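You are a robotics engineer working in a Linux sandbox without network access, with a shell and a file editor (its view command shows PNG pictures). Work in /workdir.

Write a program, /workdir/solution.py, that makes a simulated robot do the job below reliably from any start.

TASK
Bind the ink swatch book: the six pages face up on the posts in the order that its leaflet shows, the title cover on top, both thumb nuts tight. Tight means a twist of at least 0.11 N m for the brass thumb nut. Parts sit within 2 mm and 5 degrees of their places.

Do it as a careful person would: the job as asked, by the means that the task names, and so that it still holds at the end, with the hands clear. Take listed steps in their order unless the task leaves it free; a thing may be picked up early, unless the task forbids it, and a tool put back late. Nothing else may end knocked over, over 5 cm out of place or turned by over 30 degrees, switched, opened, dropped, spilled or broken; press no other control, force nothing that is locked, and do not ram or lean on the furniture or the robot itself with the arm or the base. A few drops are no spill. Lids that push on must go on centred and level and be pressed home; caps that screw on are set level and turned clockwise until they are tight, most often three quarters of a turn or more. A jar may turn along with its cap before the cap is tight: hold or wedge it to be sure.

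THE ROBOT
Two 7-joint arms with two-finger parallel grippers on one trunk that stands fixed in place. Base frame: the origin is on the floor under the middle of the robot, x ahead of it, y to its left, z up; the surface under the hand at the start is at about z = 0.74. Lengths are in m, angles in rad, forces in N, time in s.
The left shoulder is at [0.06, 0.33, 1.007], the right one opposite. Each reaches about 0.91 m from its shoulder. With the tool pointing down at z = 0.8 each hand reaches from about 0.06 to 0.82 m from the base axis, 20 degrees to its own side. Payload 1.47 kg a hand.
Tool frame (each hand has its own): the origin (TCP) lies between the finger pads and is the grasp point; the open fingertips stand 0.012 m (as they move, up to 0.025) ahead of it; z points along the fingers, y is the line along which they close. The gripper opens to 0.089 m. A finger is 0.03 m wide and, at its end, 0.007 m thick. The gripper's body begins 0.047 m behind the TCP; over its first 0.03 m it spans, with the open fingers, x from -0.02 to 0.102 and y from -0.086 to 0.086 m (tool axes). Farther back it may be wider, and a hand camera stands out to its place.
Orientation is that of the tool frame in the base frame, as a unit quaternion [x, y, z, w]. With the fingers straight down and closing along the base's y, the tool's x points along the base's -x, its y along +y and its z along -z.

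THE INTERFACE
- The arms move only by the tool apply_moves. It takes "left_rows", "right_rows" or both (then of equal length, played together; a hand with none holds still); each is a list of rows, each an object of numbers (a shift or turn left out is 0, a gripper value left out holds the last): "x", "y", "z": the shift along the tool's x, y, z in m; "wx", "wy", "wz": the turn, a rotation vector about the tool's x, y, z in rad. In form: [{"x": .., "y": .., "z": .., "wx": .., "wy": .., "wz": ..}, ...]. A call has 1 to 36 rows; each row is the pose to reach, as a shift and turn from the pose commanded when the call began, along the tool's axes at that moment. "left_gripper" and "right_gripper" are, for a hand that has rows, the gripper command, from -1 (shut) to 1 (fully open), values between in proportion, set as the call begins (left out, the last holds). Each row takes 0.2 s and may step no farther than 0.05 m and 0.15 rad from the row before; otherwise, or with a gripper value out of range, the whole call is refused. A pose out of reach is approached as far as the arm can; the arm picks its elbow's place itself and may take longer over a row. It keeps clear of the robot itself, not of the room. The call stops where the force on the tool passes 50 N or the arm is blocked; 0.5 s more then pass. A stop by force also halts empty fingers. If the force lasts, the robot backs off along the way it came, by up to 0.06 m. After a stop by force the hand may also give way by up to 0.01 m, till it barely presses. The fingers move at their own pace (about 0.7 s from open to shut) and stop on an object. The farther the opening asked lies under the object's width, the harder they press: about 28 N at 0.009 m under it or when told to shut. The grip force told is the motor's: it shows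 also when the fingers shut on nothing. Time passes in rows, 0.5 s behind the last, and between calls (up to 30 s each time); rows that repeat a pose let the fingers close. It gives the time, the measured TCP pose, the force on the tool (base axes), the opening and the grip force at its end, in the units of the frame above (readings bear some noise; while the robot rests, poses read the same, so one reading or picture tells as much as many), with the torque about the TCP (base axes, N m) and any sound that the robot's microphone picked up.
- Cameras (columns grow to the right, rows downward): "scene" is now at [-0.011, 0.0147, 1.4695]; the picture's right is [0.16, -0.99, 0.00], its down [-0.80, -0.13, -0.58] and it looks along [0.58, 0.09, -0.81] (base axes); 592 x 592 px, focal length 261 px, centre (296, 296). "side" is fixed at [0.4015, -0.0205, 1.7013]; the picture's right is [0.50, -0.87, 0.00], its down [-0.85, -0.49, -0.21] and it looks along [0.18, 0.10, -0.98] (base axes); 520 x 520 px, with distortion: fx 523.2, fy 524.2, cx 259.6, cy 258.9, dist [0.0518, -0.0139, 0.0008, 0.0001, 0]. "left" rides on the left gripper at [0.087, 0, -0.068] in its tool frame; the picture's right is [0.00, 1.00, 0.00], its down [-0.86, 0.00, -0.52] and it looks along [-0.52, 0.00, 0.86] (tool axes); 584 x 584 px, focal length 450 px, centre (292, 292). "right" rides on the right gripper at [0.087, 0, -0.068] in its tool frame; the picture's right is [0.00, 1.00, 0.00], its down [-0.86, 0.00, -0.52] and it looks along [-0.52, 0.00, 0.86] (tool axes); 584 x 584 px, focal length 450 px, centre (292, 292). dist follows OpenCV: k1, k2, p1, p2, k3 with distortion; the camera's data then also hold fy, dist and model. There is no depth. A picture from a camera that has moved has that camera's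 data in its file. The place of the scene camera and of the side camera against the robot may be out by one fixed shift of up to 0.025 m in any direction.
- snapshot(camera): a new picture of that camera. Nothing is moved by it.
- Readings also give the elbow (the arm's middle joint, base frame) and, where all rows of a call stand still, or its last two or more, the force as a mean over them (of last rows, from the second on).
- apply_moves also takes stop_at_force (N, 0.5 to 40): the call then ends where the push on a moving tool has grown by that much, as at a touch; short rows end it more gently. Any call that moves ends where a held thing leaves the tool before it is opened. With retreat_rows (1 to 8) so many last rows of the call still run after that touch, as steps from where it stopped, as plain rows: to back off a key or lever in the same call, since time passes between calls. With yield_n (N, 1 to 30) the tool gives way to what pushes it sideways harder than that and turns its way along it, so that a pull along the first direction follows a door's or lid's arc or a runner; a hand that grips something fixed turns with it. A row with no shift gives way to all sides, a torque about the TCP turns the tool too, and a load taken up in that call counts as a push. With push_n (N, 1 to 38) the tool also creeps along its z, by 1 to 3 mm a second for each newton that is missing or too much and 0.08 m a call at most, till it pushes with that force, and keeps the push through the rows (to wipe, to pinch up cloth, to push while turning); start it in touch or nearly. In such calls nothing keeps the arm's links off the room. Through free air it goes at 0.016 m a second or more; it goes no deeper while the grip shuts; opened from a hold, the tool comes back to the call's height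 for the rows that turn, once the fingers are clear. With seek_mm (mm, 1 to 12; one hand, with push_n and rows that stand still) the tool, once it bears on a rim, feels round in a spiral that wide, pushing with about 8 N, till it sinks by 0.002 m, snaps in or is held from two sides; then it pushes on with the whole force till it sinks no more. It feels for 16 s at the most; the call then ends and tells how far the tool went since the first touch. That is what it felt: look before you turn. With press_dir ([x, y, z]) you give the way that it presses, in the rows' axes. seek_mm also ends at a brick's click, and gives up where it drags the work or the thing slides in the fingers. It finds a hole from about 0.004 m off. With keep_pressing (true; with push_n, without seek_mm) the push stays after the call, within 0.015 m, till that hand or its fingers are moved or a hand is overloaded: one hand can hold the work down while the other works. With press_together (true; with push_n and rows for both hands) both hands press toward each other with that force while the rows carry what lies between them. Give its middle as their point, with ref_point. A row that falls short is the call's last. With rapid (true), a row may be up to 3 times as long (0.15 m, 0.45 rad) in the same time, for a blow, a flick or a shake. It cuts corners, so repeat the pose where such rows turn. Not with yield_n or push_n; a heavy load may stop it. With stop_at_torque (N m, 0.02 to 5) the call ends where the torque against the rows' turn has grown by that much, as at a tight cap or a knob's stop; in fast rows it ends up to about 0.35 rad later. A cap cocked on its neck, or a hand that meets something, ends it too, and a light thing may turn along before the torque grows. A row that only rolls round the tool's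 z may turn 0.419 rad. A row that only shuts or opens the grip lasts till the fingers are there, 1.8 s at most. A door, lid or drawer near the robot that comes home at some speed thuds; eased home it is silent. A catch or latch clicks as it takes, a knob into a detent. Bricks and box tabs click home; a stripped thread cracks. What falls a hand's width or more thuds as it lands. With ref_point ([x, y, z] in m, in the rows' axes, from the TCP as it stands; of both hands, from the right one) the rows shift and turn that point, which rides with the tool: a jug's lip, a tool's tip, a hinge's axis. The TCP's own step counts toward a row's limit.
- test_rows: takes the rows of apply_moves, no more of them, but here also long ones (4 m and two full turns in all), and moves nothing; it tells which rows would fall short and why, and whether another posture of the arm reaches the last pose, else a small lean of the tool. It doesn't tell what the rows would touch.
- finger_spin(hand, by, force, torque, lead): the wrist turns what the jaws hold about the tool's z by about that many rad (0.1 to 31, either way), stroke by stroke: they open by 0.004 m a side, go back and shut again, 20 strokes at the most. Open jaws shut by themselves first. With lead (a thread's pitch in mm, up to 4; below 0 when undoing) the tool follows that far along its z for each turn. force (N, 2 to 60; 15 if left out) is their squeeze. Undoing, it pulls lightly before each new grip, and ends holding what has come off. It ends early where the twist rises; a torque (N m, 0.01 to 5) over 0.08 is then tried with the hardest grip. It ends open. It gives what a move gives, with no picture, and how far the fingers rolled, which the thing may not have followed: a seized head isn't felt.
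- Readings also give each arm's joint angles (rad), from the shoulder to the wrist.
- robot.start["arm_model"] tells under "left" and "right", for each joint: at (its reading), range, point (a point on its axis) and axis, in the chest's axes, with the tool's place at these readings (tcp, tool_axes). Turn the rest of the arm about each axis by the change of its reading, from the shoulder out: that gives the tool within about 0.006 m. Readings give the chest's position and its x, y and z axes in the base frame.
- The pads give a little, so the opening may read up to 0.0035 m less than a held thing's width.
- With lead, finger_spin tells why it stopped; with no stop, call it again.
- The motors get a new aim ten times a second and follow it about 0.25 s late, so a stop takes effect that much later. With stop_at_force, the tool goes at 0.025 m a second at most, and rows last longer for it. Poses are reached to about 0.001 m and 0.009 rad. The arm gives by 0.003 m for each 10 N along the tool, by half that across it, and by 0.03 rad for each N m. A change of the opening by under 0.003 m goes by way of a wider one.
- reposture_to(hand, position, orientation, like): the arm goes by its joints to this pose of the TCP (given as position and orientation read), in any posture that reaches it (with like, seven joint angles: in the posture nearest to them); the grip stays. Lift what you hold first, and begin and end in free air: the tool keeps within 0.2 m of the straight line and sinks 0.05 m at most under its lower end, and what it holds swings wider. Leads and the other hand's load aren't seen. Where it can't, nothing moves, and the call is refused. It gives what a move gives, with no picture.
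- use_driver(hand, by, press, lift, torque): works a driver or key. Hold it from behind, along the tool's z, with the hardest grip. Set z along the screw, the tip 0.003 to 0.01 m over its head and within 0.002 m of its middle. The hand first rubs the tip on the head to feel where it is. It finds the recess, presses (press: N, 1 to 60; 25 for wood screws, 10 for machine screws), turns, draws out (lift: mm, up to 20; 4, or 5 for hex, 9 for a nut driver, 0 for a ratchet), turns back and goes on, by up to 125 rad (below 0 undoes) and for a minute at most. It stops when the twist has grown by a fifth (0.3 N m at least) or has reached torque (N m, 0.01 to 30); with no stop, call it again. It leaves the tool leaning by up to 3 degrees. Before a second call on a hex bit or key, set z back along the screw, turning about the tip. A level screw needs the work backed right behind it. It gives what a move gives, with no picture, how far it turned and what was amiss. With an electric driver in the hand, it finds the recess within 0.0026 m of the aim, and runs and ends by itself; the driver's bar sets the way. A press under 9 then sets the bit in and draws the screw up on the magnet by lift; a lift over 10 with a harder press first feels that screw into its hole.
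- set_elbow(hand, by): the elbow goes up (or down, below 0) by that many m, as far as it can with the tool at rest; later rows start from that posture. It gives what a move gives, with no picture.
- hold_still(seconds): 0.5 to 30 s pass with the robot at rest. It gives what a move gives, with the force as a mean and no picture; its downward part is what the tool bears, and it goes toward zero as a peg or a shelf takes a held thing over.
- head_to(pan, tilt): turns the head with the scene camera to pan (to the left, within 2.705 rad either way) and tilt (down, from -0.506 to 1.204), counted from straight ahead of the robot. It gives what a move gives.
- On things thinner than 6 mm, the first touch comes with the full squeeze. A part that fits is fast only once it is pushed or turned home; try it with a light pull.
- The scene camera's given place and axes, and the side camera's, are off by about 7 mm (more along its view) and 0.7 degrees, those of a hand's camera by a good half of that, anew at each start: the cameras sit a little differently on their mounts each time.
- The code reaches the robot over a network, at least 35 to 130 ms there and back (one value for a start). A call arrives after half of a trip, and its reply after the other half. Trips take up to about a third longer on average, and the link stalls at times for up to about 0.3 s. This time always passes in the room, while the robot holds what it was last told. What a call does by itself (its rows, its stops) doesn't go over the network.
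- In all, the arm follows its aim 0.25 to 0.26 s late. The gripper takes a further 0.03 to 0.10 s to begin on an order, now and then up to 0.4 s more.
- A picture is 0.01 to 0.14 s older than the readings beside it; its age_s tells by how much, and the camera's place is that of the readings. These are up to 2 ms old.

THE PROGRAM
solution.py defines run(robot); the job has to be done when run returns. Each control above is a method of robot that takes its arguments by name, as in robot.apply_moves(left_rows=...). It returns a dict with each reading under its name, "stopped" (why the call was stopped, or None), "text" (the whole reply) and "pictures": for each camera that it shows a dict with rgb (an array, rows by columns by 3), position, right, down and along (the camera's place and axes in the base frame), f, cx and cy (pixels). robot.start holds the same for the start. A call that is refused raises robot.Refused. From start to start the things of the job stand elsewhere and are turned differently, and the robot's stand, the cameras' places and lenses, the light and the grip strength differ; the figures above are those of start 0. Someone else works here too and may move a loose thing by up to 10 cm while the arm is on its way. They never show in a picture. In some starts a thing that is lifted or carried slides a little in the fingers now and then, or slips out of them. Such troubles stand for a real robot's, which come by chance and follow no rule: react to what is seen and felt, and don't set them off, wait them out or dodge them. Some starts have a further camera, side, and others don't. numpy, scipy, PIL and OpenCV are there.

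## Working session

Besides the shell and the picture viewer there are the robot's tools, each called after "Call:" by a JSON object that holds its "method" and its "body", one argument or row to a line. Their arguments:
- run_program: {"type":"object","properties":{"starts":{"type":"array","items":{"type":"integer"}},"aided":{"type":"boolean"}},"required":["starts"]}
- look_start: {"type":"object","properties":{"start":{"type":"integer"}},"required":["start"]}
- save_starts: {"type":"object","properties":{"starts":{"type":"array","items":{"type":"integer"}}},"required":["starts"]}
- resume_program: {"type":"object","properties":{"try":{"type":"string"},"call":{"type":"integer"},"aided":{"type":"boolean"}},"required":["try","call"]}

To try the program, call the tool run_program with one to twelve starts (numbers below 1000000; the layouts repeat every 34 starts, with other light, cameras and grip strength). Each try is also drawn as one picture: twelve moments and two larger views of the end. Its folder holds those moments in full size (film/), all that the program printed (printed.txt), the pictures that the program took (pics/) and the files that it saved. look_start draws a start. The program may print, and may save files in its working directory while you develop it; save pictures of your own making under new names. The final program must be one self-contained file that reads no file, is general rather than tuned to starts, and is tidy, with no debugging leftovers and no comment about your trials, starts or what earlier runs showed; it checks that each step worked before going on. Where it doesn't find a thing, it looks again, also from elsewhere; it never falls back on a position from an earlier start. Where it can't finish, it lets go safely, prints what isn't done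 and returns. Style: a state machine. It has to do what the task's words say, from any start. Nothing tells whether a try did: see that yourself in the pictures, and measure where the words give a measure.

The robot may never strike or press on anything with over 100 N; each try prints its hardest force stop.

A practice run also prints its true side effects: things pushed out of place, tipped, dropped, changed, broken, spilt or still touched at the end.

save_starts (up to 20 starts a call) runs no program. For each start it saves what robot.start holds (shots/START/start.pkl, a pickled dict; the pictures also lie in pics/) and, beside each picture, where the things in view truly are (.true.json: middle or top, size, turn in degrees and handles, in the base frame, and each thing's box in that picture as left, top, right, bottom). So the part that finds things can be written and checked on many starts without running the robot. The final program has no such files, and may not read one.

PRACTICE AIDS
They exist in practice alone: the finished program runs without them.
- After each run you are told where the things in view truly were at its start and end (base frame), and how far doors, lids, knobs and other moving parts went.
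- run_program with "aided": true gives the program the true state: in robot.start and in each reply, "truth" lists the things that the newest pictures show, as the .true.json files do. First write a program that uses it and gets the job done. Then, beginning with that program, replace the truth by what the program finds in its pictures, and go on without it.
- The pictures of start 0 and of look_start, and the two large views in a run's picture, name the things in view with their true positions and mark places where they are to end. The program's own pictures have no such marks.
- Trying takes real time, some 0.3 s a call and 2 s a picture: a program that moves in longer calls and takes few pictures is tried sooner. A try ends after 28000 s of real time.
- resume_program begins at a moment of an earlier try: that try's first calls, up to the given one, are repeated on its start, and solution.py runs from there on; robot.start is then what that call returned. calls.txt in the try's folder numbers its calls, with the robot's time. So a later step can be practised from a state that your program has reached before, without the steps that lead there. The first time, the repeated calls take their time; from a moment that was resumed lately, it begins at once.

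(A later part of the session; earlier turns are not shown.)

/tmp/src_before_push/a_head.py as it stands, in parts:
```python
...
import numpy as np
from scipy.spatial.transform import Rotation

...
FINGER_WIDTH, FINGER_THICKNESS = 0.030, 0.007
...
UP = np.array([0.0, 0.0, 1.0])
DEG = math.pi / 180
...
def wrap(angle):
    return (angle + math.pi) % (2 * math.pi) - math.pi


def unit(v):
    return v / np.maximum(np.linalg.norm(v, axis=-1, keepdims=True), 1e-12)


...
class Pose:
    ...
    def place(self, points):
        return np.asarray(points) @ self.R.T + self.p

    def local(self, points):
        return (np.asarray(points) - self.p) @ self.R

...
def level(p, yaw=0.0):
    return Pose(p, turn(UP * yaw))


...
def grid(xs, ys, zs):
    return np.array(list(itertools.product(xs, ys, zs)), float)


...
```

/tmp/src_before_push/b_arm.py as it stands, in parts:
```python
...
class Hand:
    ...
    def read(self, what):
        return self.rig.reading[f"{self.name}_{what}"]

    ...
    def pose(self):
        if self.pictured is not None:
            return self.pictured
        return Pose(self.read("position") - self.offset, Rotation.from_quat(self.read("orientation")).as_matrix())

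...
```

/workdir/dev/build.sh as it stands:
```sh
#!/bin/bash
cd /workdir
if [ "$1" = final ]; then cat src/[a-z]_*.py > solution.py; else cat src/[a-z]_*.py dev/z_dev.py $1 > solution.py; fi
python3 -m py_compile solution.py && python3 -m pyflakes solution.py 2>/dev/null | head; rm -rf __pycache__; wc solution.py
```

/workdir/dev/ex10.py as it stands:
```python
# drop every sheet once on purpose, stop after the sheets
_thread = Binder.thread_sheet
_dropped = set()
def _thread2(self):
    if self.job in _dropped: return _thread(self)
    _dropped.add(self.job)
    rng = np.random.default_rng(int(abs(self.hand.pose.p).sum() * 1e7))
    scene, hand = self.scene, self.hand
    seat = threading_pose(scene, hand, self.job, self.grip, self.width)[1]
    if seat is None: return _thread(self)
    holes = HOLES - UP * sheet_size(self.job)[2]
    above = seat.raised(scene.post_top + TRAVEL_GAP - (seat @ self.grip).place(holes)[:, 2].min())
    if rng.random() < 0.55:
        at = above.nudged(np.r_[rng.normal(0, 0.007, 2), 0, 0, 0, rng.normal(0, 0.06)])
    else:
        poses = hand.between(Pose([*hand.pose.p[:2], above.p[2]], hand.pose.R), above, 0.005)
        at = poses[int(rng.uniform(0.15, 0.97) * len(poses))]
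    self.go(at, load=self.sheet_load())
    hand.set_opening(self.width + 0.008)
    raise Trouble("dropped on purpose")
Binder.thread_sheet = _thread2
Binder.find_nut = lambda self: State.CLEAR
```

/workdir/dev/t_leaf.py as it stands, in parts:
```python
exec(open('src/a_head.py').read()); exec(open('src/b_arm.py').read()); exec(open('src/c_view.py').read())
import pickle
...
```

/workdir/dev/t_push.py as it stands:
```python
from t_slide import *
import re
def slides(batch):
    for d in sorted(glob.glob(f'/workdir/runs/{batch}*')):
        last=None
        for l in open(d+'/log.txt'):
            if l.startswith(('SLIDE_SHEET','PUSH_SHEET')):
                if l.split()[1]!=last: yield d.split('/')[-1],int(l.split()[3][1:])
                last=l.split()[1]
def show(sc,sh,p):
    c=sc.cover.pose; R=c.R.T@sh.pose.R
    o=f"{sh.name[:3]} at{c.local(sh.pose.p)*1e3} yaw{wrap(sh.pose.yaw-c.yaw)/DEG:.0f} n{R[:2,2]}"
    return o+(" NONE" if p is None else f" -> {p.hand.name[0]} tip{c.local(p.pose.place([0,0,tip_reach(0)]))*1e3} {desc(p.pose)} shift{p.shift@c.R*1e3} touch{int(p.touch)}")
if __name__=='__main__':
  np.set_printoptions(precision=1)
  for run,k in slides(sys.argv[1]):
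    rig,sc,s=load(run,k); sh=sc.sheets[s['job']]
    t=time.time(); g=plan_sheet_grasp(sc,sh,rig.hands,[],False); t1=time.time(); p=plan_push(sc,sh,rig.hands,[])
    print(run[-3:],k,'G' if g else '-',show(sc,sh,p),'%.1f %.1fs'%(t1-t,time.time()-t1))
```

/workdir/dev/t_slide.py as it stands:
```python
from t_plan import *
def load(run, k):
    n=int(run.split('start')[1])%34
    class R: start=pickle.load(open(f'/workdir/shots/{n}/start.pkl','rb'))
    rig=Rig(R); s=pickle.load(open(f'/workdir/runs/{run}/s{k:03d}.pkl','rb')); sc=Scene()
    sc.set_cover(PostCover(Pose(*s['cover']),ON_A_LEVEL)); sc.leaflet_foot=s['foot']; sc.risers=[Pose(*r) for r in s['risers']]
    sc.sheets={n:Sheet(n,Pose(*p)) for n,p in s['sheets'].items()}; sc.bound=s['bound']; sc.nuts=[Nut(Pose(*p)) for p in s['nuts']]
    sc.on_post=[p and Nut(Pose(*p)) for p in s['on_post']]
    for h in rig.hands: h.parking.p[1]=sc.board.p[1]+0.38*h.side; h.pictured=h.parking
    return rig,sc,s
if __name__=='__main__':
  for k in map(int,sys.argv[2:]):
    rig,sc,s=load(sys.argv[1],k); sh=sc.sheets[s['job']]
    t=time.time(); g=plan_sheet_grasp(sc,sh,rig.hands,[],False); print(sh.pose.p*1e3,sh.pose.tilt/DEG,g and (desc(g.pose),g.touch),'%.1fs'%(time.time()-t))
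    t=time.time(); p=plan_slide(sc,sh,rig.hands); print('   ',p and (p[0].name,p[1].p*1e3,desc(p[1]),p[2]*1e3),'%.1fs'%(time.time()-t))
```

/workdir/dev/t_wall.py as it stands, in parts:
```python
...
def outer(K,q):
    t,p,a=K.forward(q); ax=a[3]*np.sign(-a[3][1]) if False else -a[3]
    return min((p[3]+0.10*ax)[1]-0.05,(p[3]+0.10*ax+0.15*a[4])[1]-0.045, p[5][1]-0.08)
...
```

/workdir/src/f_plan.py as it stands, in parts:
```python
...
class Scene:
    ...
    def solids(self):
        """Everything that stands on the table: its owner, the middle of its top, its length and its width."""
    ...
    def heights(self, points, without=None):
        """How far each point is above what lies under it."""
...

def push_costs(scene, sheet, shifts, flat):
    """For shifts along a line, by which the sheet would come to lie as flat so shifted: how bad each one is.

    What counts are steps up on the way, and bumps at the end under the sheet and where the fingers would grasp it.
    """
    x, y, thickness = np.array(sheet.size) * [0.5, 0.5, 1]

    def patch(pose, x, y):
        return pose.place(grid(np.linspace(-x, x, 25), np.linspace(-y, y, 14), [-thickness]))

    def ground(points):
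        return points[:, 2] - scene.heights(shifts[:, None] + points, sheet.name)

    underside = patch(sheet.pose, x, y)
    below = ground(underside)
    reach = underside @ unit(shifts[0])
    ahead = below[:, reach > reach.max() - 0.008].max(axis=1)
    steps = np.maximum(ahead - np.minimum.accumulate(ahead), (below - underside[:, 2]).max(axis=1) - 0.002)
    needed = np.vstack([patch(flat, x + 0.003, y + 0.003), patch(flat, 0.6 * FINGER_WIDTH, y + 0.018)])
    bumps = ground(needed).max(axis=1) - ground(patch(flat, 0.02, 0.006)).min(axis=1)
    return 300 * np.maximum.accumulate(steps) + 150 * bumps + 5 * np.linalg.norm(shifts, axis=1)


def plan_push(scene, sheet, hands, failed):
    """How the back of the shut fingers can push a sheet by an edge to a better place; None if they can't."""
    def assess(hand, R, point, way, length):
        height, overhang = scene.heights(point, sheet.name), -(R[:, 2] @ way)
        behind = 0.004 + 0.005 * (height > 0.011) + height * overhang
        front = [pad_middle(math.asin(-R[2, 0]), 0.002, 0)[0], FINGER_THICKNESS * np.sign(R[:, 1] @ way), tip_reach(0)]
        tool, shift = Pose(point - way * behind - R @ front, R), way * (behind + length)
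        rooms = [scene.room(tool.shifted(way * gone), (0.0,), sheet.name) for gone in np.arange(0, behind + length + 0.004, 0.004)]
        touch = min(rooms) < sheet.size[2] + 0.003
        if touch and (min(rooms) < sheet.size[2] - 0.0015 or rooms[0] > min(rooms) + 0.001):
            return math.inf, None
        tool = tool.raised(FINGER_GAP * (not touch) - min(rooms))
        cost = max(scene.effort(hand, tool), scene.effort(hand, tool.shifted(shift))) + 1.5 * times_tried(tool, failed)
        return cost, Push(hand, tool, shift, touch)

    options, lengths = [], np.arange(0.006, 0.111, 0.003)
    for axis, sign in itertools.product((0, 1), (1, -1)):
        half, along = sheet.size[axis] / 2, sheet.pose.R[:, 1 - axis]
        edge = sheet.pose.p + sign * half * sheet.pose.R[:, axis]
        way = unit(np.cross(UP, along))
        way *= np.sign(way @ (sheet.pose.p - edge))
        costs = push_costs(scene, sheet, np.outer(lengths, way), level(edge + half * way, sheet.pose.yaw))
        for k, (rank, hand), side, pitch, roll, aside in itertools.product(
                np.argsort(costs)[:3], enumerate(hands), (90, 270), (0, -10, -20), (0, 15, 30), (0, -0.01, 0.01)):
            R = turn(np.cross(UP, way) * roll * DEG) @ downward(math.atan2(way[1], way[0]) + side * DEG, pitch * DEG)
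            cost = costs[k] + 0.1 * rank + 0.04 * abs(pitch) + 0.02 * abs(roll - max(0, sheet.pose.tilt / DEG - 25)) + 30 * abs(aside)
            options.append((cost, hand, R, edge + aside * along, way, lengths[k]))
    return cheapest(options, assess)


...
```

```bash
cd /workdir/dev && cat > /tmp/g.py <<'E'
import sys; sys.path.insert(0,'/workdir/dev')
from t_push import *
np.set_printoptions(precision=1)
for run,k in (('017_start165',276),('017_start153',237)):
    rig,sc,s=load(run,k); sheet=sc.sheets[s['job']]; c=sc.cover.pose
    for o,top,size in sc.solids(): print(str(o)[:6],c.local(top.p)*1e3,round(wrap(top.yaw-c.yaw)/DEG),end=' | ')
    print()
    lengths=np.arange(0.006,0.111,0.003)
    for axis, sign in itertools.product((0, 1), (1, -1)):
        half, along = sheet.size[axis] / 2, sheet.pose.R[:, 1 - axis]
        edge = sheet.pose.p + sign * half * sheet.pose.R[:, axis]
        way = unit(np.cross(UP, along)); way *= np.sign(way @ (sheet.pose.p - edge))
        print(way@c.R,push_costs(sc, sheet, np.outer(lengths, way), level(edge + half * way, sheet.pose.yaw)))
E
python3 /tmp/g.py
```

```text
board [-0. 35. -3.] 0 | leafle [  0.  245.8 135.1] 0 | nest [0. 0. 0.] 0 | stack [ 0.  -0.   9.6] 0 | riser [-115.2  -10.     5. ] 88 | riser [-285.4  -10.2    5. ] 91 | riser [-200.2  -10.1    5. ] -88 | riser [115.4 -10.1   5. ] 87 | riser [-81.3 109.3   5. ] -3 | riser [285.7  -9.9   5. ] -92 | riser [200.5 -10.    5. ] 93 | red [115.1  -9.8   8.5] 87 | title [-80.3 110.7   7.5] -3 | green [-159.4   -6.4    0.1] -81 | 0 [-32.  17.  27.] 90 | 1 [32. 17. 27.] 90 | <off.N [237.   83.   15.2] 90 | <off.N [299.2 -78.9  15.1] 90 | 
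[-0.2  1.   0. ] [2.8 2.9 2.9 2.9 2.9 2.9 2.9 3.  3.  3.  3.  3.  3.  3.1 3.1 3.1 3.1 3.1 3.1 3.1 3.2 3.4 3.5 3.5 3.5 3.5 3.5 3.5 3.6 3.6 3.6 3.6 3.6 3.6 3.6]
[ 0.2 -1.  -0. ] [2.8 2.9 2.9 2.9 2.9 2.9 2.9 2.9 3.  3.  3.  3.  3.  3.  3.  3.1 3.1 3.1 3.1 3.1 4.9 5.  5.  5.  5.  5.  5.  5.  5.1 3.9 3.9 3.9 3.9 3.9 3.9]
[-1.  -0.2  0. ] [2.9 2.9 2.9 2.9 2.9 2.9 3.  3.  3.  3.  3.  1.8 1.8 3.1 3.1 3.1 3.1 3.1 3.1 3.1 3.2 3.2 3.2 3.2 3.2 3.2 4.  4.  4.1 4.1 4.1 4.1 4.1 4.1 4.1]
[ 1.   0.2 -0. ] [ 2.8  2.9  2.9  2.9  2.9  2.9  2.9  3.   3.   3.   3.   3.   3.   1.9  3.1  3.1  3.1  3.1  3.1  3.2  3.9  3.9  3.9  3.9  3.9  6.1  8.7  8.7  8.7  8.7  8.8  8.8 14.  14.  14. ]
board [-0. 35. -3.] 0 | leafle [  0.  279.8 135.1] 0 | nest [0. 0. 0.] 0 | stack [ 0.  -0.  14.4] 0 | riser [-285.1   -9.9    5. ] 91 | riser [-114.9  -10.     5. ] 88 | riser [114.8 -10.2   5. ] 87 | riser [-200.  -10.    5.] -88 | riser [-76.8 108.4   5. ] -3 | riser [199.7 -10.3   5. ] 93 | riser [285.  -10.3   5. ] -92 | title [-53.1  69.2   0.4] -1 | 0 [-32.  17.  27.] 90 | 1 [32. 17. 27.] 90 | <off.N [-34.3 -66.3   9.9] 90 | <off.N [  75.6 -102.3    9.9] 90 | 
[-1.  0.  0.] [4.4 4.4 4.4 3.  3.  3.  3.1 3.1 3.1 3.1 3.1 3.1 3.1 3.2 3.2 3.2 3.2 3.2 3.2 3.2 3.3 3.3 3.3 3.3 3.3 3.3 3.4 3.4 3.4 3.4 3.4 3.4 3.4 3.5 3.5]
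[ 1. -0. -0.] [4.4 4.4 4.4 4.4 4.4 4.4 4.5 4.5 4.5 4.5 4.5 4.5 4.6 4.6 4.6 4.6 4.6 4.6 4.6 4.7 4.7 4.7 4.7 4.7 4.7 4.7 4.8 4.8 4.8 4.8 4.8 4.8 4.9 4.9 4.9]
[-0. -1. -0.] [ 2.9  3.   3.   7.3  9.2 12.9 12.9 13.  13.  13.  13.  13.  13.  13.  13.1 13.1 13.1 13.1 13.1 13.1 13.2 13.2 13.2 13.2 13.2 13.2 13.2 11.4 11.4 11.4 11.4 11.4 11.4 11.5 11.5]
[0. 1. 0.] [3.  3.  3.  3.1 3.1 3.1 3.1 3.2 3.2 3.2 3.2 3.3 3.3 3.3 3.3 3.4 3.4 3.4 3.4 3.4 3.5 3.5 3.5 3.5 3.5 3.5 3.6 5.4 5.4 5.4 5.4 5.3 5.8 7.  8.2]
```

```bash
cd /workdir && python3 - <<'E'
p='src/f_plan.py'; s=open(p).read()
a=s.index('def push_costs('); b=s.index('def plan_push(')
s=s[:a]+'''def push_costs(scene, sheet, shifts, flat):
    """For shifts along a line, by which the sheet would come to lie as flat so shifted: how bad each one is.

    What counts are steps up on the way, and bumps at the end under the sheet and where the fingers could grasp it.
    """
    x, y = np.array(sheet.size[:2]) / 2 - 0.002

    def patch(pose, x, y, along=0.0):
        return pose.place(grid(along + np.linspace(-x, x, 25), np.linspace(-y, y, 14), [-sheet.size[2]]))

    def ground(points):
        return points[:, 2] - scene.heights(shifts[:, None] + points, sheet.name)

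    underside = patch(sheet.pose, x, y)
    below = ground(underside)
    forward = underside @ unit(shifts[0])
    ahead = below[:, forward > forward.max() - 0.008].max(axis=1)
    steps = np.maximum(ahead - np.minimum.accumulate(ahead), (below - underside[:, 2]).max(axis=1) - 0.002)
    floor = ground(patch(flat, 0.012, 0.003)).min(axis=1)
    beside = np.min([ground(patch(flat, 0.6 * FINGER_WIDTH, y + 0.02, along)).max(axis=1) + 0.1 * abs(along)
                     for along in (0, -0.024, 0.024)], axis=0)
    bumps = maximum_filter1d(np.maximum(beside, ground(patch(flat, x, y)).max(axis=1)) - floor, 4, mode="nearest")
    return 300 * np.maximum.accumulate(steps) + 150 * bumps + 5 * np.linalg.norm(shifts, axis=1)


'''+s[b:]
open(p,'w').write(s)
p='src/a_head.py'; s=open(p).read()
s=s.replace("from scipy.spatial.transform","from scipy.ndimage import maximum_filter1d\nfrom scipy.spatial.transform")
open(p,'w').write(s)
E
cd dev; python3 -c "
from scipy.ndimage import maximum_filter1d as m; import numpy as np; print(m(np.array([0,0,0,0,1,0,0,0,0]),4))"; python3 t_push.py 017
```

```text
[0 0 0 1 1 1 1 0 0]
136 51 - bla at[ 5.4  3.6 19.2] yaw0 n[ 0.  -0.7] -> l tip[ 5.4 48.4  3. ] y-90 p-0 r15 shift[  0.2 -33.4  -0. ] touch0 0.3 0.1s
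137 51 - bla at[35.9 -6.6 15.4] yaw17 n[ 0.2 -0.5] -> l tip[97.1 12.2  9. ] y-163 p-0 shift[-60.3 -18.2  -0. ] touch0 0.3 0.1s
138 51 - bla at[11.7 -2.2 19.4] yaw8 n[ 0.1 -0.6] -> l tip[ 5.5 42.8  3. ] y-82 p-0 r15 shift[  3.4 -23.9  -0. ] touch0 0.3 0.1s
141 51 - bla at[ 4.4 -5.4 15.6] yaw-1 n[-0.  -0.5] -> l tip[ 4.9 40.3  3. ] y-91 p0 r15 shift[ -0.2 -22.4  -0. ] touch0 0.3 0.1s
143 158 - gre at[-3.8 -3.7 22. ] yaw-0 n[ 0.  -0.4] -> l tip[-3.4 41.8 12.6] y-91 p-0 r15 shift[ -0.2 -20.8  -0. ] touch0 0.3 0.2s
148 89 - pur at[-2.2  3.9 20.7] yaw0 n[ 0.  -0.6] -> l tip[-2.2 49.1  5.4] y-90 p-0 r15 shift[  0.  -32.8  -0. ] touch0 0.3 0.1s
153 237 - tit at[-53.1  69.2   0.4] yaw-1 n[-0. -0.] -> l tip[ 7.8 67.7 -3. ] y179 p-0 shift[-85.    2.1   0. ] touch1 0.6 0.1s
159 52 - bla at[-4.   0.8 19.3] yaw0 n[ 0.  -0.5] -> l tip[-4.  39.1  1.2] y-90 p-0 shift[  0. -24.  -0.] touch0 0.3 0.1s
165 52 - bla at[-0.4  1.2 15.8] yaw0 n[ 0.  -0.5] -> l tip[-0.5 46.8  3. ] y-90 p0 r15 shift[  0.1 -31.5  -0. ] touch0 0.3 0.2s
165 114 - pur at[-2.  -2.2 19.6] yaw1 n[ 0.  -0.5] -> l tip[-3.  43.6  5.4] y-89 p-0 r15 shift[  0.5 -23.   -0. ] touch0 0.3 0.1s
165 276 - gre at[-159.4   -6.4    0.1] yaw-81 n[-0. -0.] -> l tip[-150.   -64.6   -3. ] y99 p-0 shift[-10.2  63.2   0. ] touch1 0.7 0.1s
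```

```bash
cd /workdir && python3 - <<'E'
p='src/f_plan.py'; s=open(p).read()
s=s.replace('- floor, 4, mode="nearest")','- floor, 4, mode="constant", cval=1.0)').replace("np.arange(0.006, 0.111, 0.003)","np.arange(0.001, 0.115, 0.003)")
open(p,'w').write(s)
E
cd dev; python3 t_push.py 017 | cut -c1-140; cd ..; dev/build.sh dev/ex10.py
```

```text
136 51 - bla at[ 5.4  3.6 19.2] yaw0 n[ 0.  -0.7] -> l tip[ 5.4 48.4  3. ] y-90 p-0 r15 shift[  0.2 -34.4  -0. ] touch0 0.3 0.1s
137 51 - bla at[35.9 -6.6 15.4] yaw17 n[ 0.2 -0.5] -> l tip[97.1 12.2  9. ] y-163 p-0 shift[-61.3 -18.5  -0. ] touch0 0.3 0.1s
138 51 - bla at[11.7 -2.2 19.4] yaw8 n[ 0.1 -0.6] -> l tip[ 5.5 42.8  3. ] y-82 p-0 r15 shift[  4.4 -30.9  -0. ] touch0 0.3 0.1s
141 51 - bla at[ 4.4 -5.4 15.6] yaw-1 n[-0.  -0.5] -> l tip[ 4.9 40.3  3. ] y-91 p0 r15 shift[ -0.3 -26.4  -0. ] touch0 0.3 0.1s
143 158 - gre at[-3.8 -3.7 22. ] yaw-0 n[ 0.  -0.4] -> l tip[-3.4 41.8 12.6] y-91 p-0 r15 shift[ -0.2 -27.8  -0. ] touch0 0.3 0.1s
148 89 - pur at[-2.2  3.9 20.7] yaw0 n[ 0.  -0.6] -> l tip[-2.2 49.1  5.4] y-90 p-0 r15 shift[  0.  -33.8  -0. ] touch0 0.3 0.1s
153 237 - tit at[-53.1  69.2   0.4] yaw-1 n[-0. -0.] -> l tip[ 7.8 67.7 -3. ] y179 p-0 shift[-86.    2.1   0. ] touch1 0.6 0.1s
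159 52 - bla at[-4.   0.8 19.3] yaw0 n[ 0.  -0.5] -> l tip[-4.  39.1  1.2] y-90 p-0 shift[  0. -25.  -0.] touch0 0.3 0.1s
165 52 - bla at[-0.4  1.2 15.8] yaw0 n[ 0.  -0.5] -> l tip[-0.5 46.8  3. ] y-90 p0 r15 shift[  0.1 -32.5  -0. ] touch0 0.3 0.2s
165 114 - pur at[-2.  -2.2 19.6] yaw1 n[ 0.  -0.5] -> l tip[-3.  43.6  5.4] y-89 p-0 r15 shift[  0.6 -30.   -0. ] touch0 0.3 0.1s
165 276 - gre at[-159.4   -6.4    0.1] yaw-81 n[-0. -0.] -> l tip[-150.   -64.6   -3. ] y99 p-0 shift[-10.4  64.2   0. ] touch1 0.7 0.1s
  2160  12807 109765 solution.py
```

Call:
{"method": "run_program", "body": {
  "starts": [136,137,138,141,148,153,159,165,171,173,176,177],
  "aided": true
}}

```text
start 136: the program ran to its end; ended at 479 s after 281 calls; force stops 0; side effects: none; picture: runs/018_start136/film.png
truly, at the start (base frame, m): black swatch page middle [0.59, -0.13, 0.761], turned 3.0 degrees; purple swatch page middle [0.59, 0.185, 0.761], turned -2.0 degrees; blue swatch page middle [0.59, -0.215, 0.761], turned 178.0 degrees; teal swatch page middle [0.59, 0.355, 0.761], turned 1.0 degrees; green swatch page middle [0.59, 0.27, 0.761], turned -178.0 degrees; red swatch page middle [0.59, -0.045, 0.761], turned -3.0 degrees; title cover middle [0.71, 0.15, 0.761], turned -93.0 degrees; brass thumb nut middle [0.515, 0.103, 0.757], turned 52.0 degrees; brass thumb nut middle [0.716, -0.152, 0.757], turned 66.0 degrees; post cover middle [0.6, 0.07, 0.767], turned -90.0 degrees; grey project board middle [0.635, 0.07, 0.75], turned -90.0 degrees
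truly, at the end (base frame, m): black swatch page middle [0.6, 0.069, 0.756], turned -90.0 degrees; purple swatch page middle [0.6, 0.07, 0.759], turned -90.0 degrees; blue swatch page middle [0.6, 0.07, 0.761], turned -91.0 degrees; teal swatch page middle [0.599, 0.07, 0.763], turned -91.0 degrees; green swatch page middle [0.599, 0.069, 0.766], turned -90.0 degrees; red swatch page middle [0.599, 0.07, 0.768], turned -89.0 degrees; title cover middle [0.599, 0.07, 0.771], turned -90.0 degrees; brass thumb nut middle [0.515, 0.103, 0.757], turned 52.0 degrees; brass thumb nut middle [0.716, -0.152, 0.757], turned 66.0 degrees; address label middle [0.576, 0.76, 0.815], turned -90.0 degrees; label feeder middle [0.616, 0.76, 0.777], turned -90.0 degrees; post cover middle [0.6, 0.07, 0.767], turned -90.0 degrees; grey project board middle [0.635, 0.07, 0.75], turned -90.0 degrees

start 137: the program ran to its end; ended at 392 s after 192 calls; force stops 0; side effects: none; picture: runs/018_start137/film.png
truly, at the start (base frame, m): black swatch page middle [0.59, -0.18, 0.761], turned 3.0 degrees; purple swatch page middle [0.59, 0.135, 0.761], turned -2.0 degrees; blue swatch page middle [0.59, -0.265, 0.761], turned 178.0 degrees; teal swatch page middle [0.59, 0.305, 0.761], turned 1.0 degrees; green swatch page middle [0.59, 0.22, 0.761], turned -178.0 degrees; red swatch page middle [0.59, -0.095, 0.761], turned -3.0 degrees; title cover middle [0.71, 0.1, 0.761], turned -93.0 degrees; brass thumb nut middle [0.729, 0.254, 0.757], turned -156.0 degrees; brass thumb nut middle [0.668, -0.267, 0.757], turned 31.0 degrees; address label middle [0.575, 0.71, 0.815], turned -90.0 degrees; post cover middle [0.6, 0.02, 0.767], turned -90.0 degrees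; label feeder middle [0.616, 0.71, 0.777], turned -90.0 degrees; grey project board middle [0.635, 0.02, 0.75], turned -90.0 degrees
truly, at the end (base frame, m): black swatch page middle [0.599, 0.02, 0.756], turned -90.0 degrees; purple swatch page middle [0.599, 0.021, 0.759], turned -91.0 degrees; blue swatch page middle [0.608, -0.106, 0.764], turned -125.0 degrees; teal swatch page middle [0.59, 0.305, 0.761], turned 1.0 degrees; green swatch page middle [0.59, 0.22, 0.761], turned -178.0 degrees; red swatch page middle [0.59, -0.095, 0.761], turned -3.0 degrees; title cover middle [0.71, 0.1, 0.761], turned -93.0 degrees; brass thumb nut middle [0.729, 0.254, 0.757], turned -156.0 degrees; brass thumb nut middle [0.668, -0.267, 0.757], turned 31.0 degrees; address label middle [0.575, 0.71, 0.815], turned -90.0 degrees; label feeder middle [0.616, 0.71, 0.777], turned -90.0 degrees; post cover middle [0.599, 0.02, 0.767], turned -90.0 degrees; grey project board middle [0.635, 0.02, 0.75], turned -90.0 degrees
Not done (PICK_SHEET was tried too often (last: the blue sheet can't be grasped where it lies)). Sheets not bound: blue, teal, green, red, title. Nuts not tight: 2.

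start 138: the program ran to its end; ended at 417 s after 251 calls; force stops 0; side effects: none; picture: runs/018_start138/film.png
truly, at the start (base frame, m): black swatch page middle [0.59, -0.13, 0.761], turned 3.0 degrees; purple swatch page middle [0.59, 0.185, 0.761], turned -2.0 degrees; blue swatch page middle [0.59, -0.215, 0.761], turned 178.0 degrees; teal swatch page middle [0.59, 0.355, 0.761], turned 1.0 degrees; green swatch page middle [0.59, 0.27, 0.761], turned -178.0 degrees; red swatch page middle [0.59, -0.045, 0.761], turned -3.0 degrees; title cover middle [0.71, 0.15, 0.761], turned -93.0 degrees; brass thumb nut middle [0.532, 0.124, 0.757], turned -163.0 degrees; brass thumb nut middle [0.737, 0.294, 0.757], turned -104.0 degrees; post cover middle [0.6, 0.07, 0.767], turned -90.0 degrees; grey project board middle [0.635, 0.07, 0.75], turned -90.0 degrees
truly, at the end (base frame, m): black swatch page middle [0.6, 0.07, 0.756], turned -90.0 degrees; purple swatch page middle [0.6, 0.071, 0.759], turned -90.0 degrees; blue swatch page middle [0.599, 0.071, 0.761], turned -90.0 degrees; teal swatch page middle [0.6, 0.071, 0.763], turned -90.0 degrees; green swatch page middle [0.6, 0.07, 0.766], turned -90.0 degrees; red swatch page middle [0.6, 0.07, 0.768], turned -90.0 degrees; title cover middle [0.6, 0.07, 0.771], turned -90.0 degrees; brass thumb nut middle [0.532, 0.124, 0.757], turned -163.0 degrees; brass thumb nut middle [0.737, 0.294, 0.757], turned -104.0 degrees; address label middle [0.575, 0.76, 0.815], turned -90.0 degrees; label feeder middle [0.616, 0.76, 0.777], turned -90.0 degrees; post cover middle [0.6, 0.07, 0.767], turned -90.0 degrees; grey project board middle [0.635, 0.07, 0.75], turned -90.0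 degrees

start 141: the program ran to its end; ended at 443 s after 256 calls; force stops 0; side effects: none; picture: runs/018_start141/film.png
truly, at the start (base frame, m): black swatch page middle [0.59, -0.28, 0.761], turned 3.0 degrees; purple swatch page middle [0.59, 0.035, 0.761], turned -2.0 degrees; blue swatch page middle [0.59, -0.365, 0.761], turned 178.0 degrees; teal swatch page middle [0.59, 0.205, 0.761], turned 1.0 degrees; green swatch page middle [0.59, 0.12, 0.761], turned -178.0 degrees; red swatch page middle [0.59, -0.195, 0.761], turned -3.0 degrees; title cover middle [0.71, 0.0, 0.761], turned -93.0 degrees; brass thumb nut middle [0.673, -0.156, 0.757], turned -14.0 degrees; brass thumb nut middle [0.752, -0.168, 0.757], turned -152.0 degrees; address label middle [0.575, 0.61, 0.815], turned -90.0 degrees; label feeder middle [0.616, 0.61, 0.777], turned -90.0 degrees; post cover middle [0.6, -0.08, 0.767], turned -90.0 degrees; grey project board middle [0.635, -0.08, 0.75], turned -90.0 degrees
truly, at the end (base frame, m): black swatch page middle [0.599, -0.08, 0.756], turned -91.0 degrees; purple swatch page middle [0.599, -0.08, 0.759], turned -91.0 degrees; blue swatch page middle [0.6, -0.081, 0.761], turned -91.0 degrees; teal swatch page middle [0.6, -0.08, 0.763], turned -91.0 degrees; green swatch page middle [0.6, -0.08, 0.766], turned -90.0 degrees; red swatch page middle [0.599, -0.08, 0.768], turned -90.0 degrees; title cover middle [0.6, -0.081, 0.771], turned -90.0 degrees; brass thumb nut middle [0.673, -0.156, 0.757], turned -14.0 degrees; brass thumb nut middle [0.752, -0.168, 0.757], turned -152.0 degrees; address label middle [0.575, 0.61, 0.815], turned -90.0 degrees; label feeder middle [0.616, 0.61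, 0.777], turned -90.0 degrees; post cover middle [0.6, -0.08, 0.767], turned -90.0 degrees; grey project board middle [0.635, -0.08, 0.75], turned -90.0 degrees

start 148: the program ran to its end; ended at 557 s after 319 calls; force stops 0; side effects: none; picture: runs/018_start148/film.png
truly, at the start (base frame, m): black swatch page middle [0.54, -0.23, 0.761], turned 3.0 degrees; purple swatch page middle [0.54, 0.085, 0.761], turned -2.0 degrees; blue swatch page middle [0.54, -0.315, 0.761], turned 178.0 degrees; teal swatch page middle [0.54, 0.255, 0.761], turned 1.0 degrees; green swatch page middle [0.54, 0.17, 0.761], turned -178.0 degrees; red swatch page middle [0.54, -0.145, 0.761], turned -3.0 degrees; title cover middle [0.66, 0.05, 0.761], turned -93.0 degrees; brass thumb nut middle [0.625, -0.134, 0.757], turned 86.0 degrees; brass thumb nut middle [0.453, -0.273, 0.75], turned -90.0 degrees; post cover middle [0.55, -0.03, 0.767], turned -90.0 degrees; grey project board middle [0.585, -0.03, 0.75], turned -90.0 degrees
truly, at the end (base frame, m): black swatch page middle [0.549, -0.029, 0.756], turned -90.0 degrees; purple swatch page middle [0.549, -0.03, 0.759], turned -90.0 degrees; blue swatch page middle [0.549, -0.03, 0.761], turned -90.0 degrees; teal swatch page middle [0.549, -0.029, 0.763], turned -90.0 degrees; green swatch page middle [0.549, -0.03, 0.766], turned -90.0 degrees; red swatch page middle [0.549, -0.029, 0.768], turned -90.0 degrees; title cover middle [0.549, -0.03, 0.771], turned -90.0 degrees; brass thumb nut middle [0.625, -0.134, 0.757], turned 86.0 degrees; brass thumb nut middle [0.453, -0.273, 0.75], turned -90.0 degrees; address label middle [0.525, 0.66, 0.815], turned -90.0 degrees; label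 feeder middle [0.566, 0.66, 0.777], turned -90.0 degrees; post cover middle [0.55, -0.029, 0.767], turned -90.0 degrees; swatch book leaflet middle [0.868, 0.068, 0.873], turned -87.0 degrees; grey project board middle [0.585, -0.03, 0.75], turned -90.0 degrees

start 153: the program ran to its end; ended at 465 s after 257 calls; force stops 0; side effects: none; picture: runs/018_start153/film.png
truly, at the start (base frame, m): black swatch page middle [0.54, -0.08, 0.761], turned 3.0 degrees; purple swatch page middle [0.54, 0.235, 0.761], turned -2.0 degrees; blue swatch page middle [0.54, -0.165, 0.761], turned 178.0 degrees; teal swatch page middle [0.54, 0.405, 0.761], turned 1.0 degrees; green swatch page middle [0.54, 0.32, 0.761], turned -178.0 degrees; red swatch page middle [0.54, 0.005, 0.761], turned -3.0 degrees; title cover middle [0.66, 0.2, 0.761], turned -93.0 degrees; brass thumb nut middle [0.489, 0.159, 0.757], turned -70.0 degrees; brass thumb nut middle [0.446, 0.047, 0.745], turned 13.0 degrees; post cover middle [0.55, 0.12, 0.767], turned -90.0 degrees; grey project board middle [0.585, 0.12, 0.75], turned -90.0 degrees
truly, at the end (base frame, m): black swatch page middle [0.549, 0.119, 0.756], turned -90.0 degrees; purple swatch page middle [0.549, 0.12, 0.759], turned -90.0 degrees; blue swatch page middle [0.549, 0.12, 0.761], turned -90.0 degrees; teal swatch page middle [0.549, 0.119, 0.763], turned -90.0 degrees; green swatch page middle [0.549, 0.12, 0.766], turned -90.0 degrees; red swatch page middle [0.549, 0.119, 0.768], turned -90.0 degrees; title cover middle [0.55, 0.119, 0.771], turned -91.0 degrees; brass thumb nut middle [0.489, 0.159, 0.757], turned -70.0 degrees; brass thumb nut middle [0.446, 0.047, 0.745], turned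 13.0 degrees; address label middle [0.526, 0.81, 0.815], turned -90.0 degrees; label feeder middle [0.566, 0.81, 0.777], turned -90.0 degrees; post cover middle [0.55, 0.12, 0.767], turned -90.0 degrees; grey project board middle [0.585, 0.12, 0.75], turned -90.0 degrees

start 159: the program ran to its end; ended at 505 s after 282 calls; force stops 0; side effects: none; picture: runs/018_start159/film.png
truly, at the start (base frame, m): black swatch page middle [0.64, -0.13, 0.761], turned 3.0 degrees; purple swatch page middle [0.64, 0.185, 0.761], turned -2.0 degrees; blue swatch page middle [0.64, -0.215, 0.761], turned 178.0 degrees; teal swatch page middle [0.64, 0.355, 0.761], turned 1.0 degrees; green swatch page middle [0.64, 0.27, 0.761], turned -178.0 degrees; red swatch page middle [0.64, -0.045, 0.761], turned -3.0 degrees; title cover middle [0.76, 0.15, 0.761], turned -93.0 degrees; brass thumb nut middle [0.537, -0.196, 0.745], turned 147.0 degrees; brass thumb nut middle [0.515, -0.073, 0.745], turned -74.0 degrees; post cover middle [0.65, 0.07, 0.767], turned -90.0 degrees; grey project board middle [0.685, 0.07, 0.75], turned -90.0 degrees
truly, at the end (base frame, m): black swatch page middle [0.65, 0.07, 0.756], turned -90.0 degrees; purple swatch page middle [0.65, 0.071, 0.759], turned -90.0 degrees; blue swatch page middle [0.65, 0.07, 0.761], turned -90.0 degrees; teal swatch page middle [0.65, 0.071, 0.763], turned -90.0 degrees; green swatch page middle [0.65, 0.071, 0.766], turned -89.0 degrees; red swatch page middle [0.651, 0.07, 0.768], turned -90.0 degrees; title cover middle [0.651, 0.07, 0.771], turned -90.0 degrees; brass thumb nut middle [0.537, -0.196, 0.745], turned 147.0 degrees; brass thumb nut middle [0.515, -0.073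, 0.745], turned -74.0 degrees; address label middle [0.625, 0.76, 0.815], turned -90.0 degrees; label feeder middle [0.666, 0.76, 0.777], turned -90.0 degrees; post cover middle [0.65, 0.071, 0.767], turned -90.0 degrees

start 165: the program ran to its end; ended at 430 s after 245 calls; force stops 0; side effects: none; picture: runs/018_start165/film.png
truly, at the start (base frame, m): black swatch page middle [0.69, -0.13, 0.761], turned 3.0 degrees; purple swatch page middle [0.69, 0.185, 0.761], turned -2.0 degrees; blue swatch page middle [0.69, -0.215, 0.761], turned 178.0 degrees; teal swatch page middle [0.69, 0.355, 0.761], turned 1.0 degrees; green swatch page middle [0.69, 0.27, 0.761], turned -178.0 degrees; red swatch page middle [0.69, -0.045, 0.761], turned -3.0 degrees; title cover middle [0.81, 0.15, 0.761], turned -93.0 degrees; brass thumb nut middle [0.78, -0.165, 0.757], turned -40.0 degrees; brass thumb nut middle [0.618, -0.227, 0.757], turned -90.0 degrees; address label middle [0.676, 0.76, 0.815], turned -90.0 degrees; label feeder middle [0.716, 0.76, 0.777], turned -90.0 degrees
truly, at the end (base frame, m): black swatch page middle [0.7, 0.07, 0.756], turned -90.0 degrees; purple swatch page middle [0.7, 0.07, 0.759], turned -90.0 degrees; blue swatch page middle [0.701, 0.069, 0.761], turned -90.0 degrees; teal swatch page middle [0.701, 0.07, 0.763], turned -90.0 degrees; green swatch page middle [0.701, 0.069, 0.766], turned -90.0 degrees; red swatch page middle [0.701, 0.069, 0.768], turned -90.0 degrees; title cover middle [0.701, 0.069, 0.771], turned -90.0 degrees; brass thumb nut middle [0.78, -0.165, 0.757], turned -40.0 degrees; brass thumb nut middle [0.618, -0.227, 0.757], turned -90.0 degrees; address label middle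 [0.676, 0.76, 0.815], turned -90.0 degrees; label feeder middle [0.716, 0.76, 0.777], turned -90.0 degrees

start 171: the program ran to its end; ended at 660 s after 287 calls; force stops 0; side effects: none; picture: runs/018_start171/film.png
truly, at the start (base frame, m): black swatch page middle [0.59, -0.18, 0.761], turned 3.0 degrees; purple swatch page middle [0.59, 0.135, 0.761], turned -2.0 degrees; blue swatch page middle [0.59, -0.265, 0.761], turned 178.0 degrees; teal swatch page middle [0.59, 0.305, 0.761], turned 1.0 degrees; green swatch page middle [0.59, 0.22, 0.761], turned -178.0 degrees; red swatch page middle [0.59, -0.095, 0.761], turned -3.0 degrees; title cover middle [0.71, 0.1, 0.761], turned -93.0 degrees; brass thumb nut middle [0.729, 0.254, 0.757], turned -156.0 degrees; brass thumb nut middle [0.668, -0.267, 0.757], turned 31.0 degrees; post cover middle [0.6, 0.02, 0.767], turned -90.0 degrees; grey project board middle [0.635, 0.02, 0.75], turned -90.0 degrees
truly, at the end (base frame, m): black swatch page middle [0.601, 0.019, 0.756], turned -91.0 degrees; purple swatch page middle [0.602, 0.019, 0.759], turned -90.0 degrees; blue swatch page middle [0.601, 0.019, 0.761], turned -90.0 degrees; teal swatch page middle [0.601, 0.019, 0.764], turned -90.0 degrees; green swatch page middle [0.549, 0.033, 0.755], turned -90.0 degrees; red swatch page middle [0.591, -0.095, 0.761], turned -3.0 degrees; title cover middle [0.71, 0.1, 0.761], turned -93.0 degrees; brass thumb nut middle [0.729, 0.254, 0.757], turned -156.0 degrees; brass thumb nut middle [0.668, -0.267, 0.757], turned 31.0 degrees; address label middle [0.575, 0.71, 0.815], turned -90.0 degrees; label feeder middle [0.616, 0.71, 0.777], turned -90.0 degrees; post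 cover middle [0.601, 0.02, 0.767], turned -90.0 degrees; grey project board middle [0.636, 0.02, 0.75], turned -90.0 degrees
Not done (PICK_SHEET was tried too often (last: the green sheet can't be grasped where it lies)). Sheets not bound: green, red, title. Nuts not tight: 2.

start 173: the program ran to its end; ended at 451 s after 233 calls; force stops 0; side effects: none; picture: runs/018_start173/film.png
truly, at the start (base frame, m): black swatch page middle [0.59, -0.23, 0.761], turned 3.0 degrees; purple swatch page middle [0.59, 0.085, 0.761], turned -2.0 degrees; blue swatch page middle [0.59, -0.315, 0.761], turned 178.0 degrees; teal swatch page middle [0.59, 0.255, 0.761], turned 1.0 degrees; green swatch page middle [0.59, 0.17, 0.761], turned -178.0 degrees; red swatch page middle [0.59, -0.145, 0.761], turned -3.0 degrees; title cover middle [0.71, 0.05, 0.761], turned -93.0 degrees; brass thumb nut middle [0.501, 0.009, 0.748], turned -67.0 degrees; brass thumb nut middle [0.692, -0.265, 0.757], turned 79.0 degrees; post cover middle [0.6, -0.03, 0.767], turned -90.0 degrees; grey project board middle [0.635, -0.03, 0.75], turned -90.0 degrees
truly, at the end (base frame, m): black swatch page middle [0.599, -0.03, 0.756], turned -90.0 degrees; purple swatch page middle [0.599, -0.031, 0.759], turned -90.0 degrees; blue swatch page middle [0.6, -0.03, 0.761], turned -90.0 degrees; teal swatch page middle [0.6, -0.031, 0.763], turned -90.0 degrees; green swatch page middle [0.599, -0.031, 0.766], turned -90.0 degrees; red swatch page middle [0.6, -0.031, 0.768], turned -90.0 degrees; title cover middle [0.6, -0.03, 0.771], turned -90.0 degrees; brass thumb nut middle [0.501, 0.009, 0.748], turned -66.0 degrees; brass thumb nut middle [0.692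, -0.265, 0.757], turned 79.0 degrees; address label middle [0.575, 0.66, 0.815], turned -90.0 degrees; label feeder middle [0.616, 0.66, 0.777], turned -90.0 degrees; post cover middle [0.6, -0.03, 0.767], turned -90.0 degrees; grey project board middle [0.635, -0.03, 0.75], turned -90.0 degrees

start 176: the program ran to its end; ended at 517 s after 298 calls; force stops 0; side effects: none; picture: runs/018_start176/film.png
truly, at the start (base frame, m): black swatch page middle [0.59, -0.18, 0.761], turned 3.0 degrees; purple swatch page middle [0.59, 0.135, 0.761], turned -2.0 degrees; blue swatch page middle [0.59, -0.265, 0.761], turned 178.0 degrees; teal swatch page middle [0.59, 0.305, 0.761], turned 1.0 degrees; green swatch page middle [0.59, 0.22, 0.761], turned -178.0 degrees; red swatch page middle [0.59, -0.095, 0.761], turned -3.0 degrees; title cover middle [0.71, 0.1, 0.761], turned -93.0 degrees; brass thumb nut middle [0.537, 0.07, 0.757], turned 35.0 degrees; brass thumb nut middle [0.694, -0.348, 0.745], turned -46.0 degrees; post cover middle [0.6, 0.02, 0.767], turned -90.0 degrees; grey project board middle [0.635, 0.02, 0.75], turned -90.0 degrees
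truly, at the end (base frame, m): black swatch page middle [0.6, 0.02, 0.756], turned -90.0 degrees; purple swatch page middle [0.6, 0.019, 0.759], turned -90.0 degrees; blue swatch page middle [0.601, 0.019, 0.761], turned -90.0 degrees; teal swatch page middle [0.6, 0.019, 0.763], turned -90.0 degrees; green swatch page middle [0.6, 0.02, 0.766], turned -90.0 degrees; red swatch page middle [0.6, 0.019, 0.768], turned -90.0 degrees; title cover middle [0.6, 0.02, 0.771], turned -90.0 degrees; brass thumb nut middle [0.537, 0.07, 0.757], turned 35.0 degrees; brass thumb nut middle [0.694, -0.348, 0.745], turned -46.0 degrees; address label middle [0.576, 0.71, 0.815], turned -90.0 degrees; label feeder middle [0.616, 0.71, 0.777], turned -90.0 degrees; post cover middle [0.6, 0.02, 0.767], turned -90.0 degrees; grey project board middle [0.635, 0.02, 0.75], turned -90.0 degrees

start 177: the program ran to its end; ended at 396 s after 144 calls; force stops 0; side effects: none; picture: runs/018_start177/film.png
truly, at the start (base frame, m): black swatch page middle [0.69, -0.18, 0.761], turned 3.0 degrees; purple swatch page middle [0.69, 0.135, 0.761], turned -2.0 degrees; blue swatch page middle [0.69, -0.265, 0.761], turned 178.0 degrees; teal swatch page middle [0.69, 0.305, 0.761], turned 1.0 degrees; green swatch page middle [0.69, 0.22, 0.761], turned -178.0 degrees; red swatch page middle [0.69, -0.095, 0.761], turned -3.0 degrees; title cover middle [0.81, 0.1, 0.761], turned -93.0 degrees; brass thumb nut middle [0.555, 0.084, 0.745], turned 69.0 degrees; brass thumb nut middle [0.602, -0.287, 0.748], turned -101.0 degrees; post cover middle [0.7, 0.02, 0.767], turned -90.0 degrees; grey project board middle [0.735, 0.02, 0.75], turned -90.0 degrees
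truly, at the end (base frame, m): black swatch page middle [0.693, 0.018, 0.769], turned -90.0 degrees; purple swatch page middle [0.69, 0.135, 0.761], turned -2.0 degrees; blue swatch page middle [0.69, -0.265, 0.761], turned 178.0 degrees; teal swatch page middle [0.69, 0.305, 0.761], turned 1.0 degrees; green swatch page middle [0.69, 0.22, 0.761], turned -178.0 degrees; red swatch page middle [0.69, -0.095, 0.761], turned -3.0 degrees; title cover middle [0.81, 0.1, 0.761], turned -93.0 degrees; brass thumb nut middle [0.555, 0.084, 0.745], turned 69.0 degrees; brass thumb nut middle [0.602, -0.288, 0.748], turned -101.0 degrees; address label middle [0.676, 0.71, 0.815], turned -90.0 degrees; label feeder middle [0.716, 0.71, 0.777], turned -90.0 degrees
Not done (PICK_SHEET was tried too often (last: the black sheet can't be grasped where it lies)). Sheets not bound: black, purple, blue, teal, green, red, title. Nuts not tight: 2.
```

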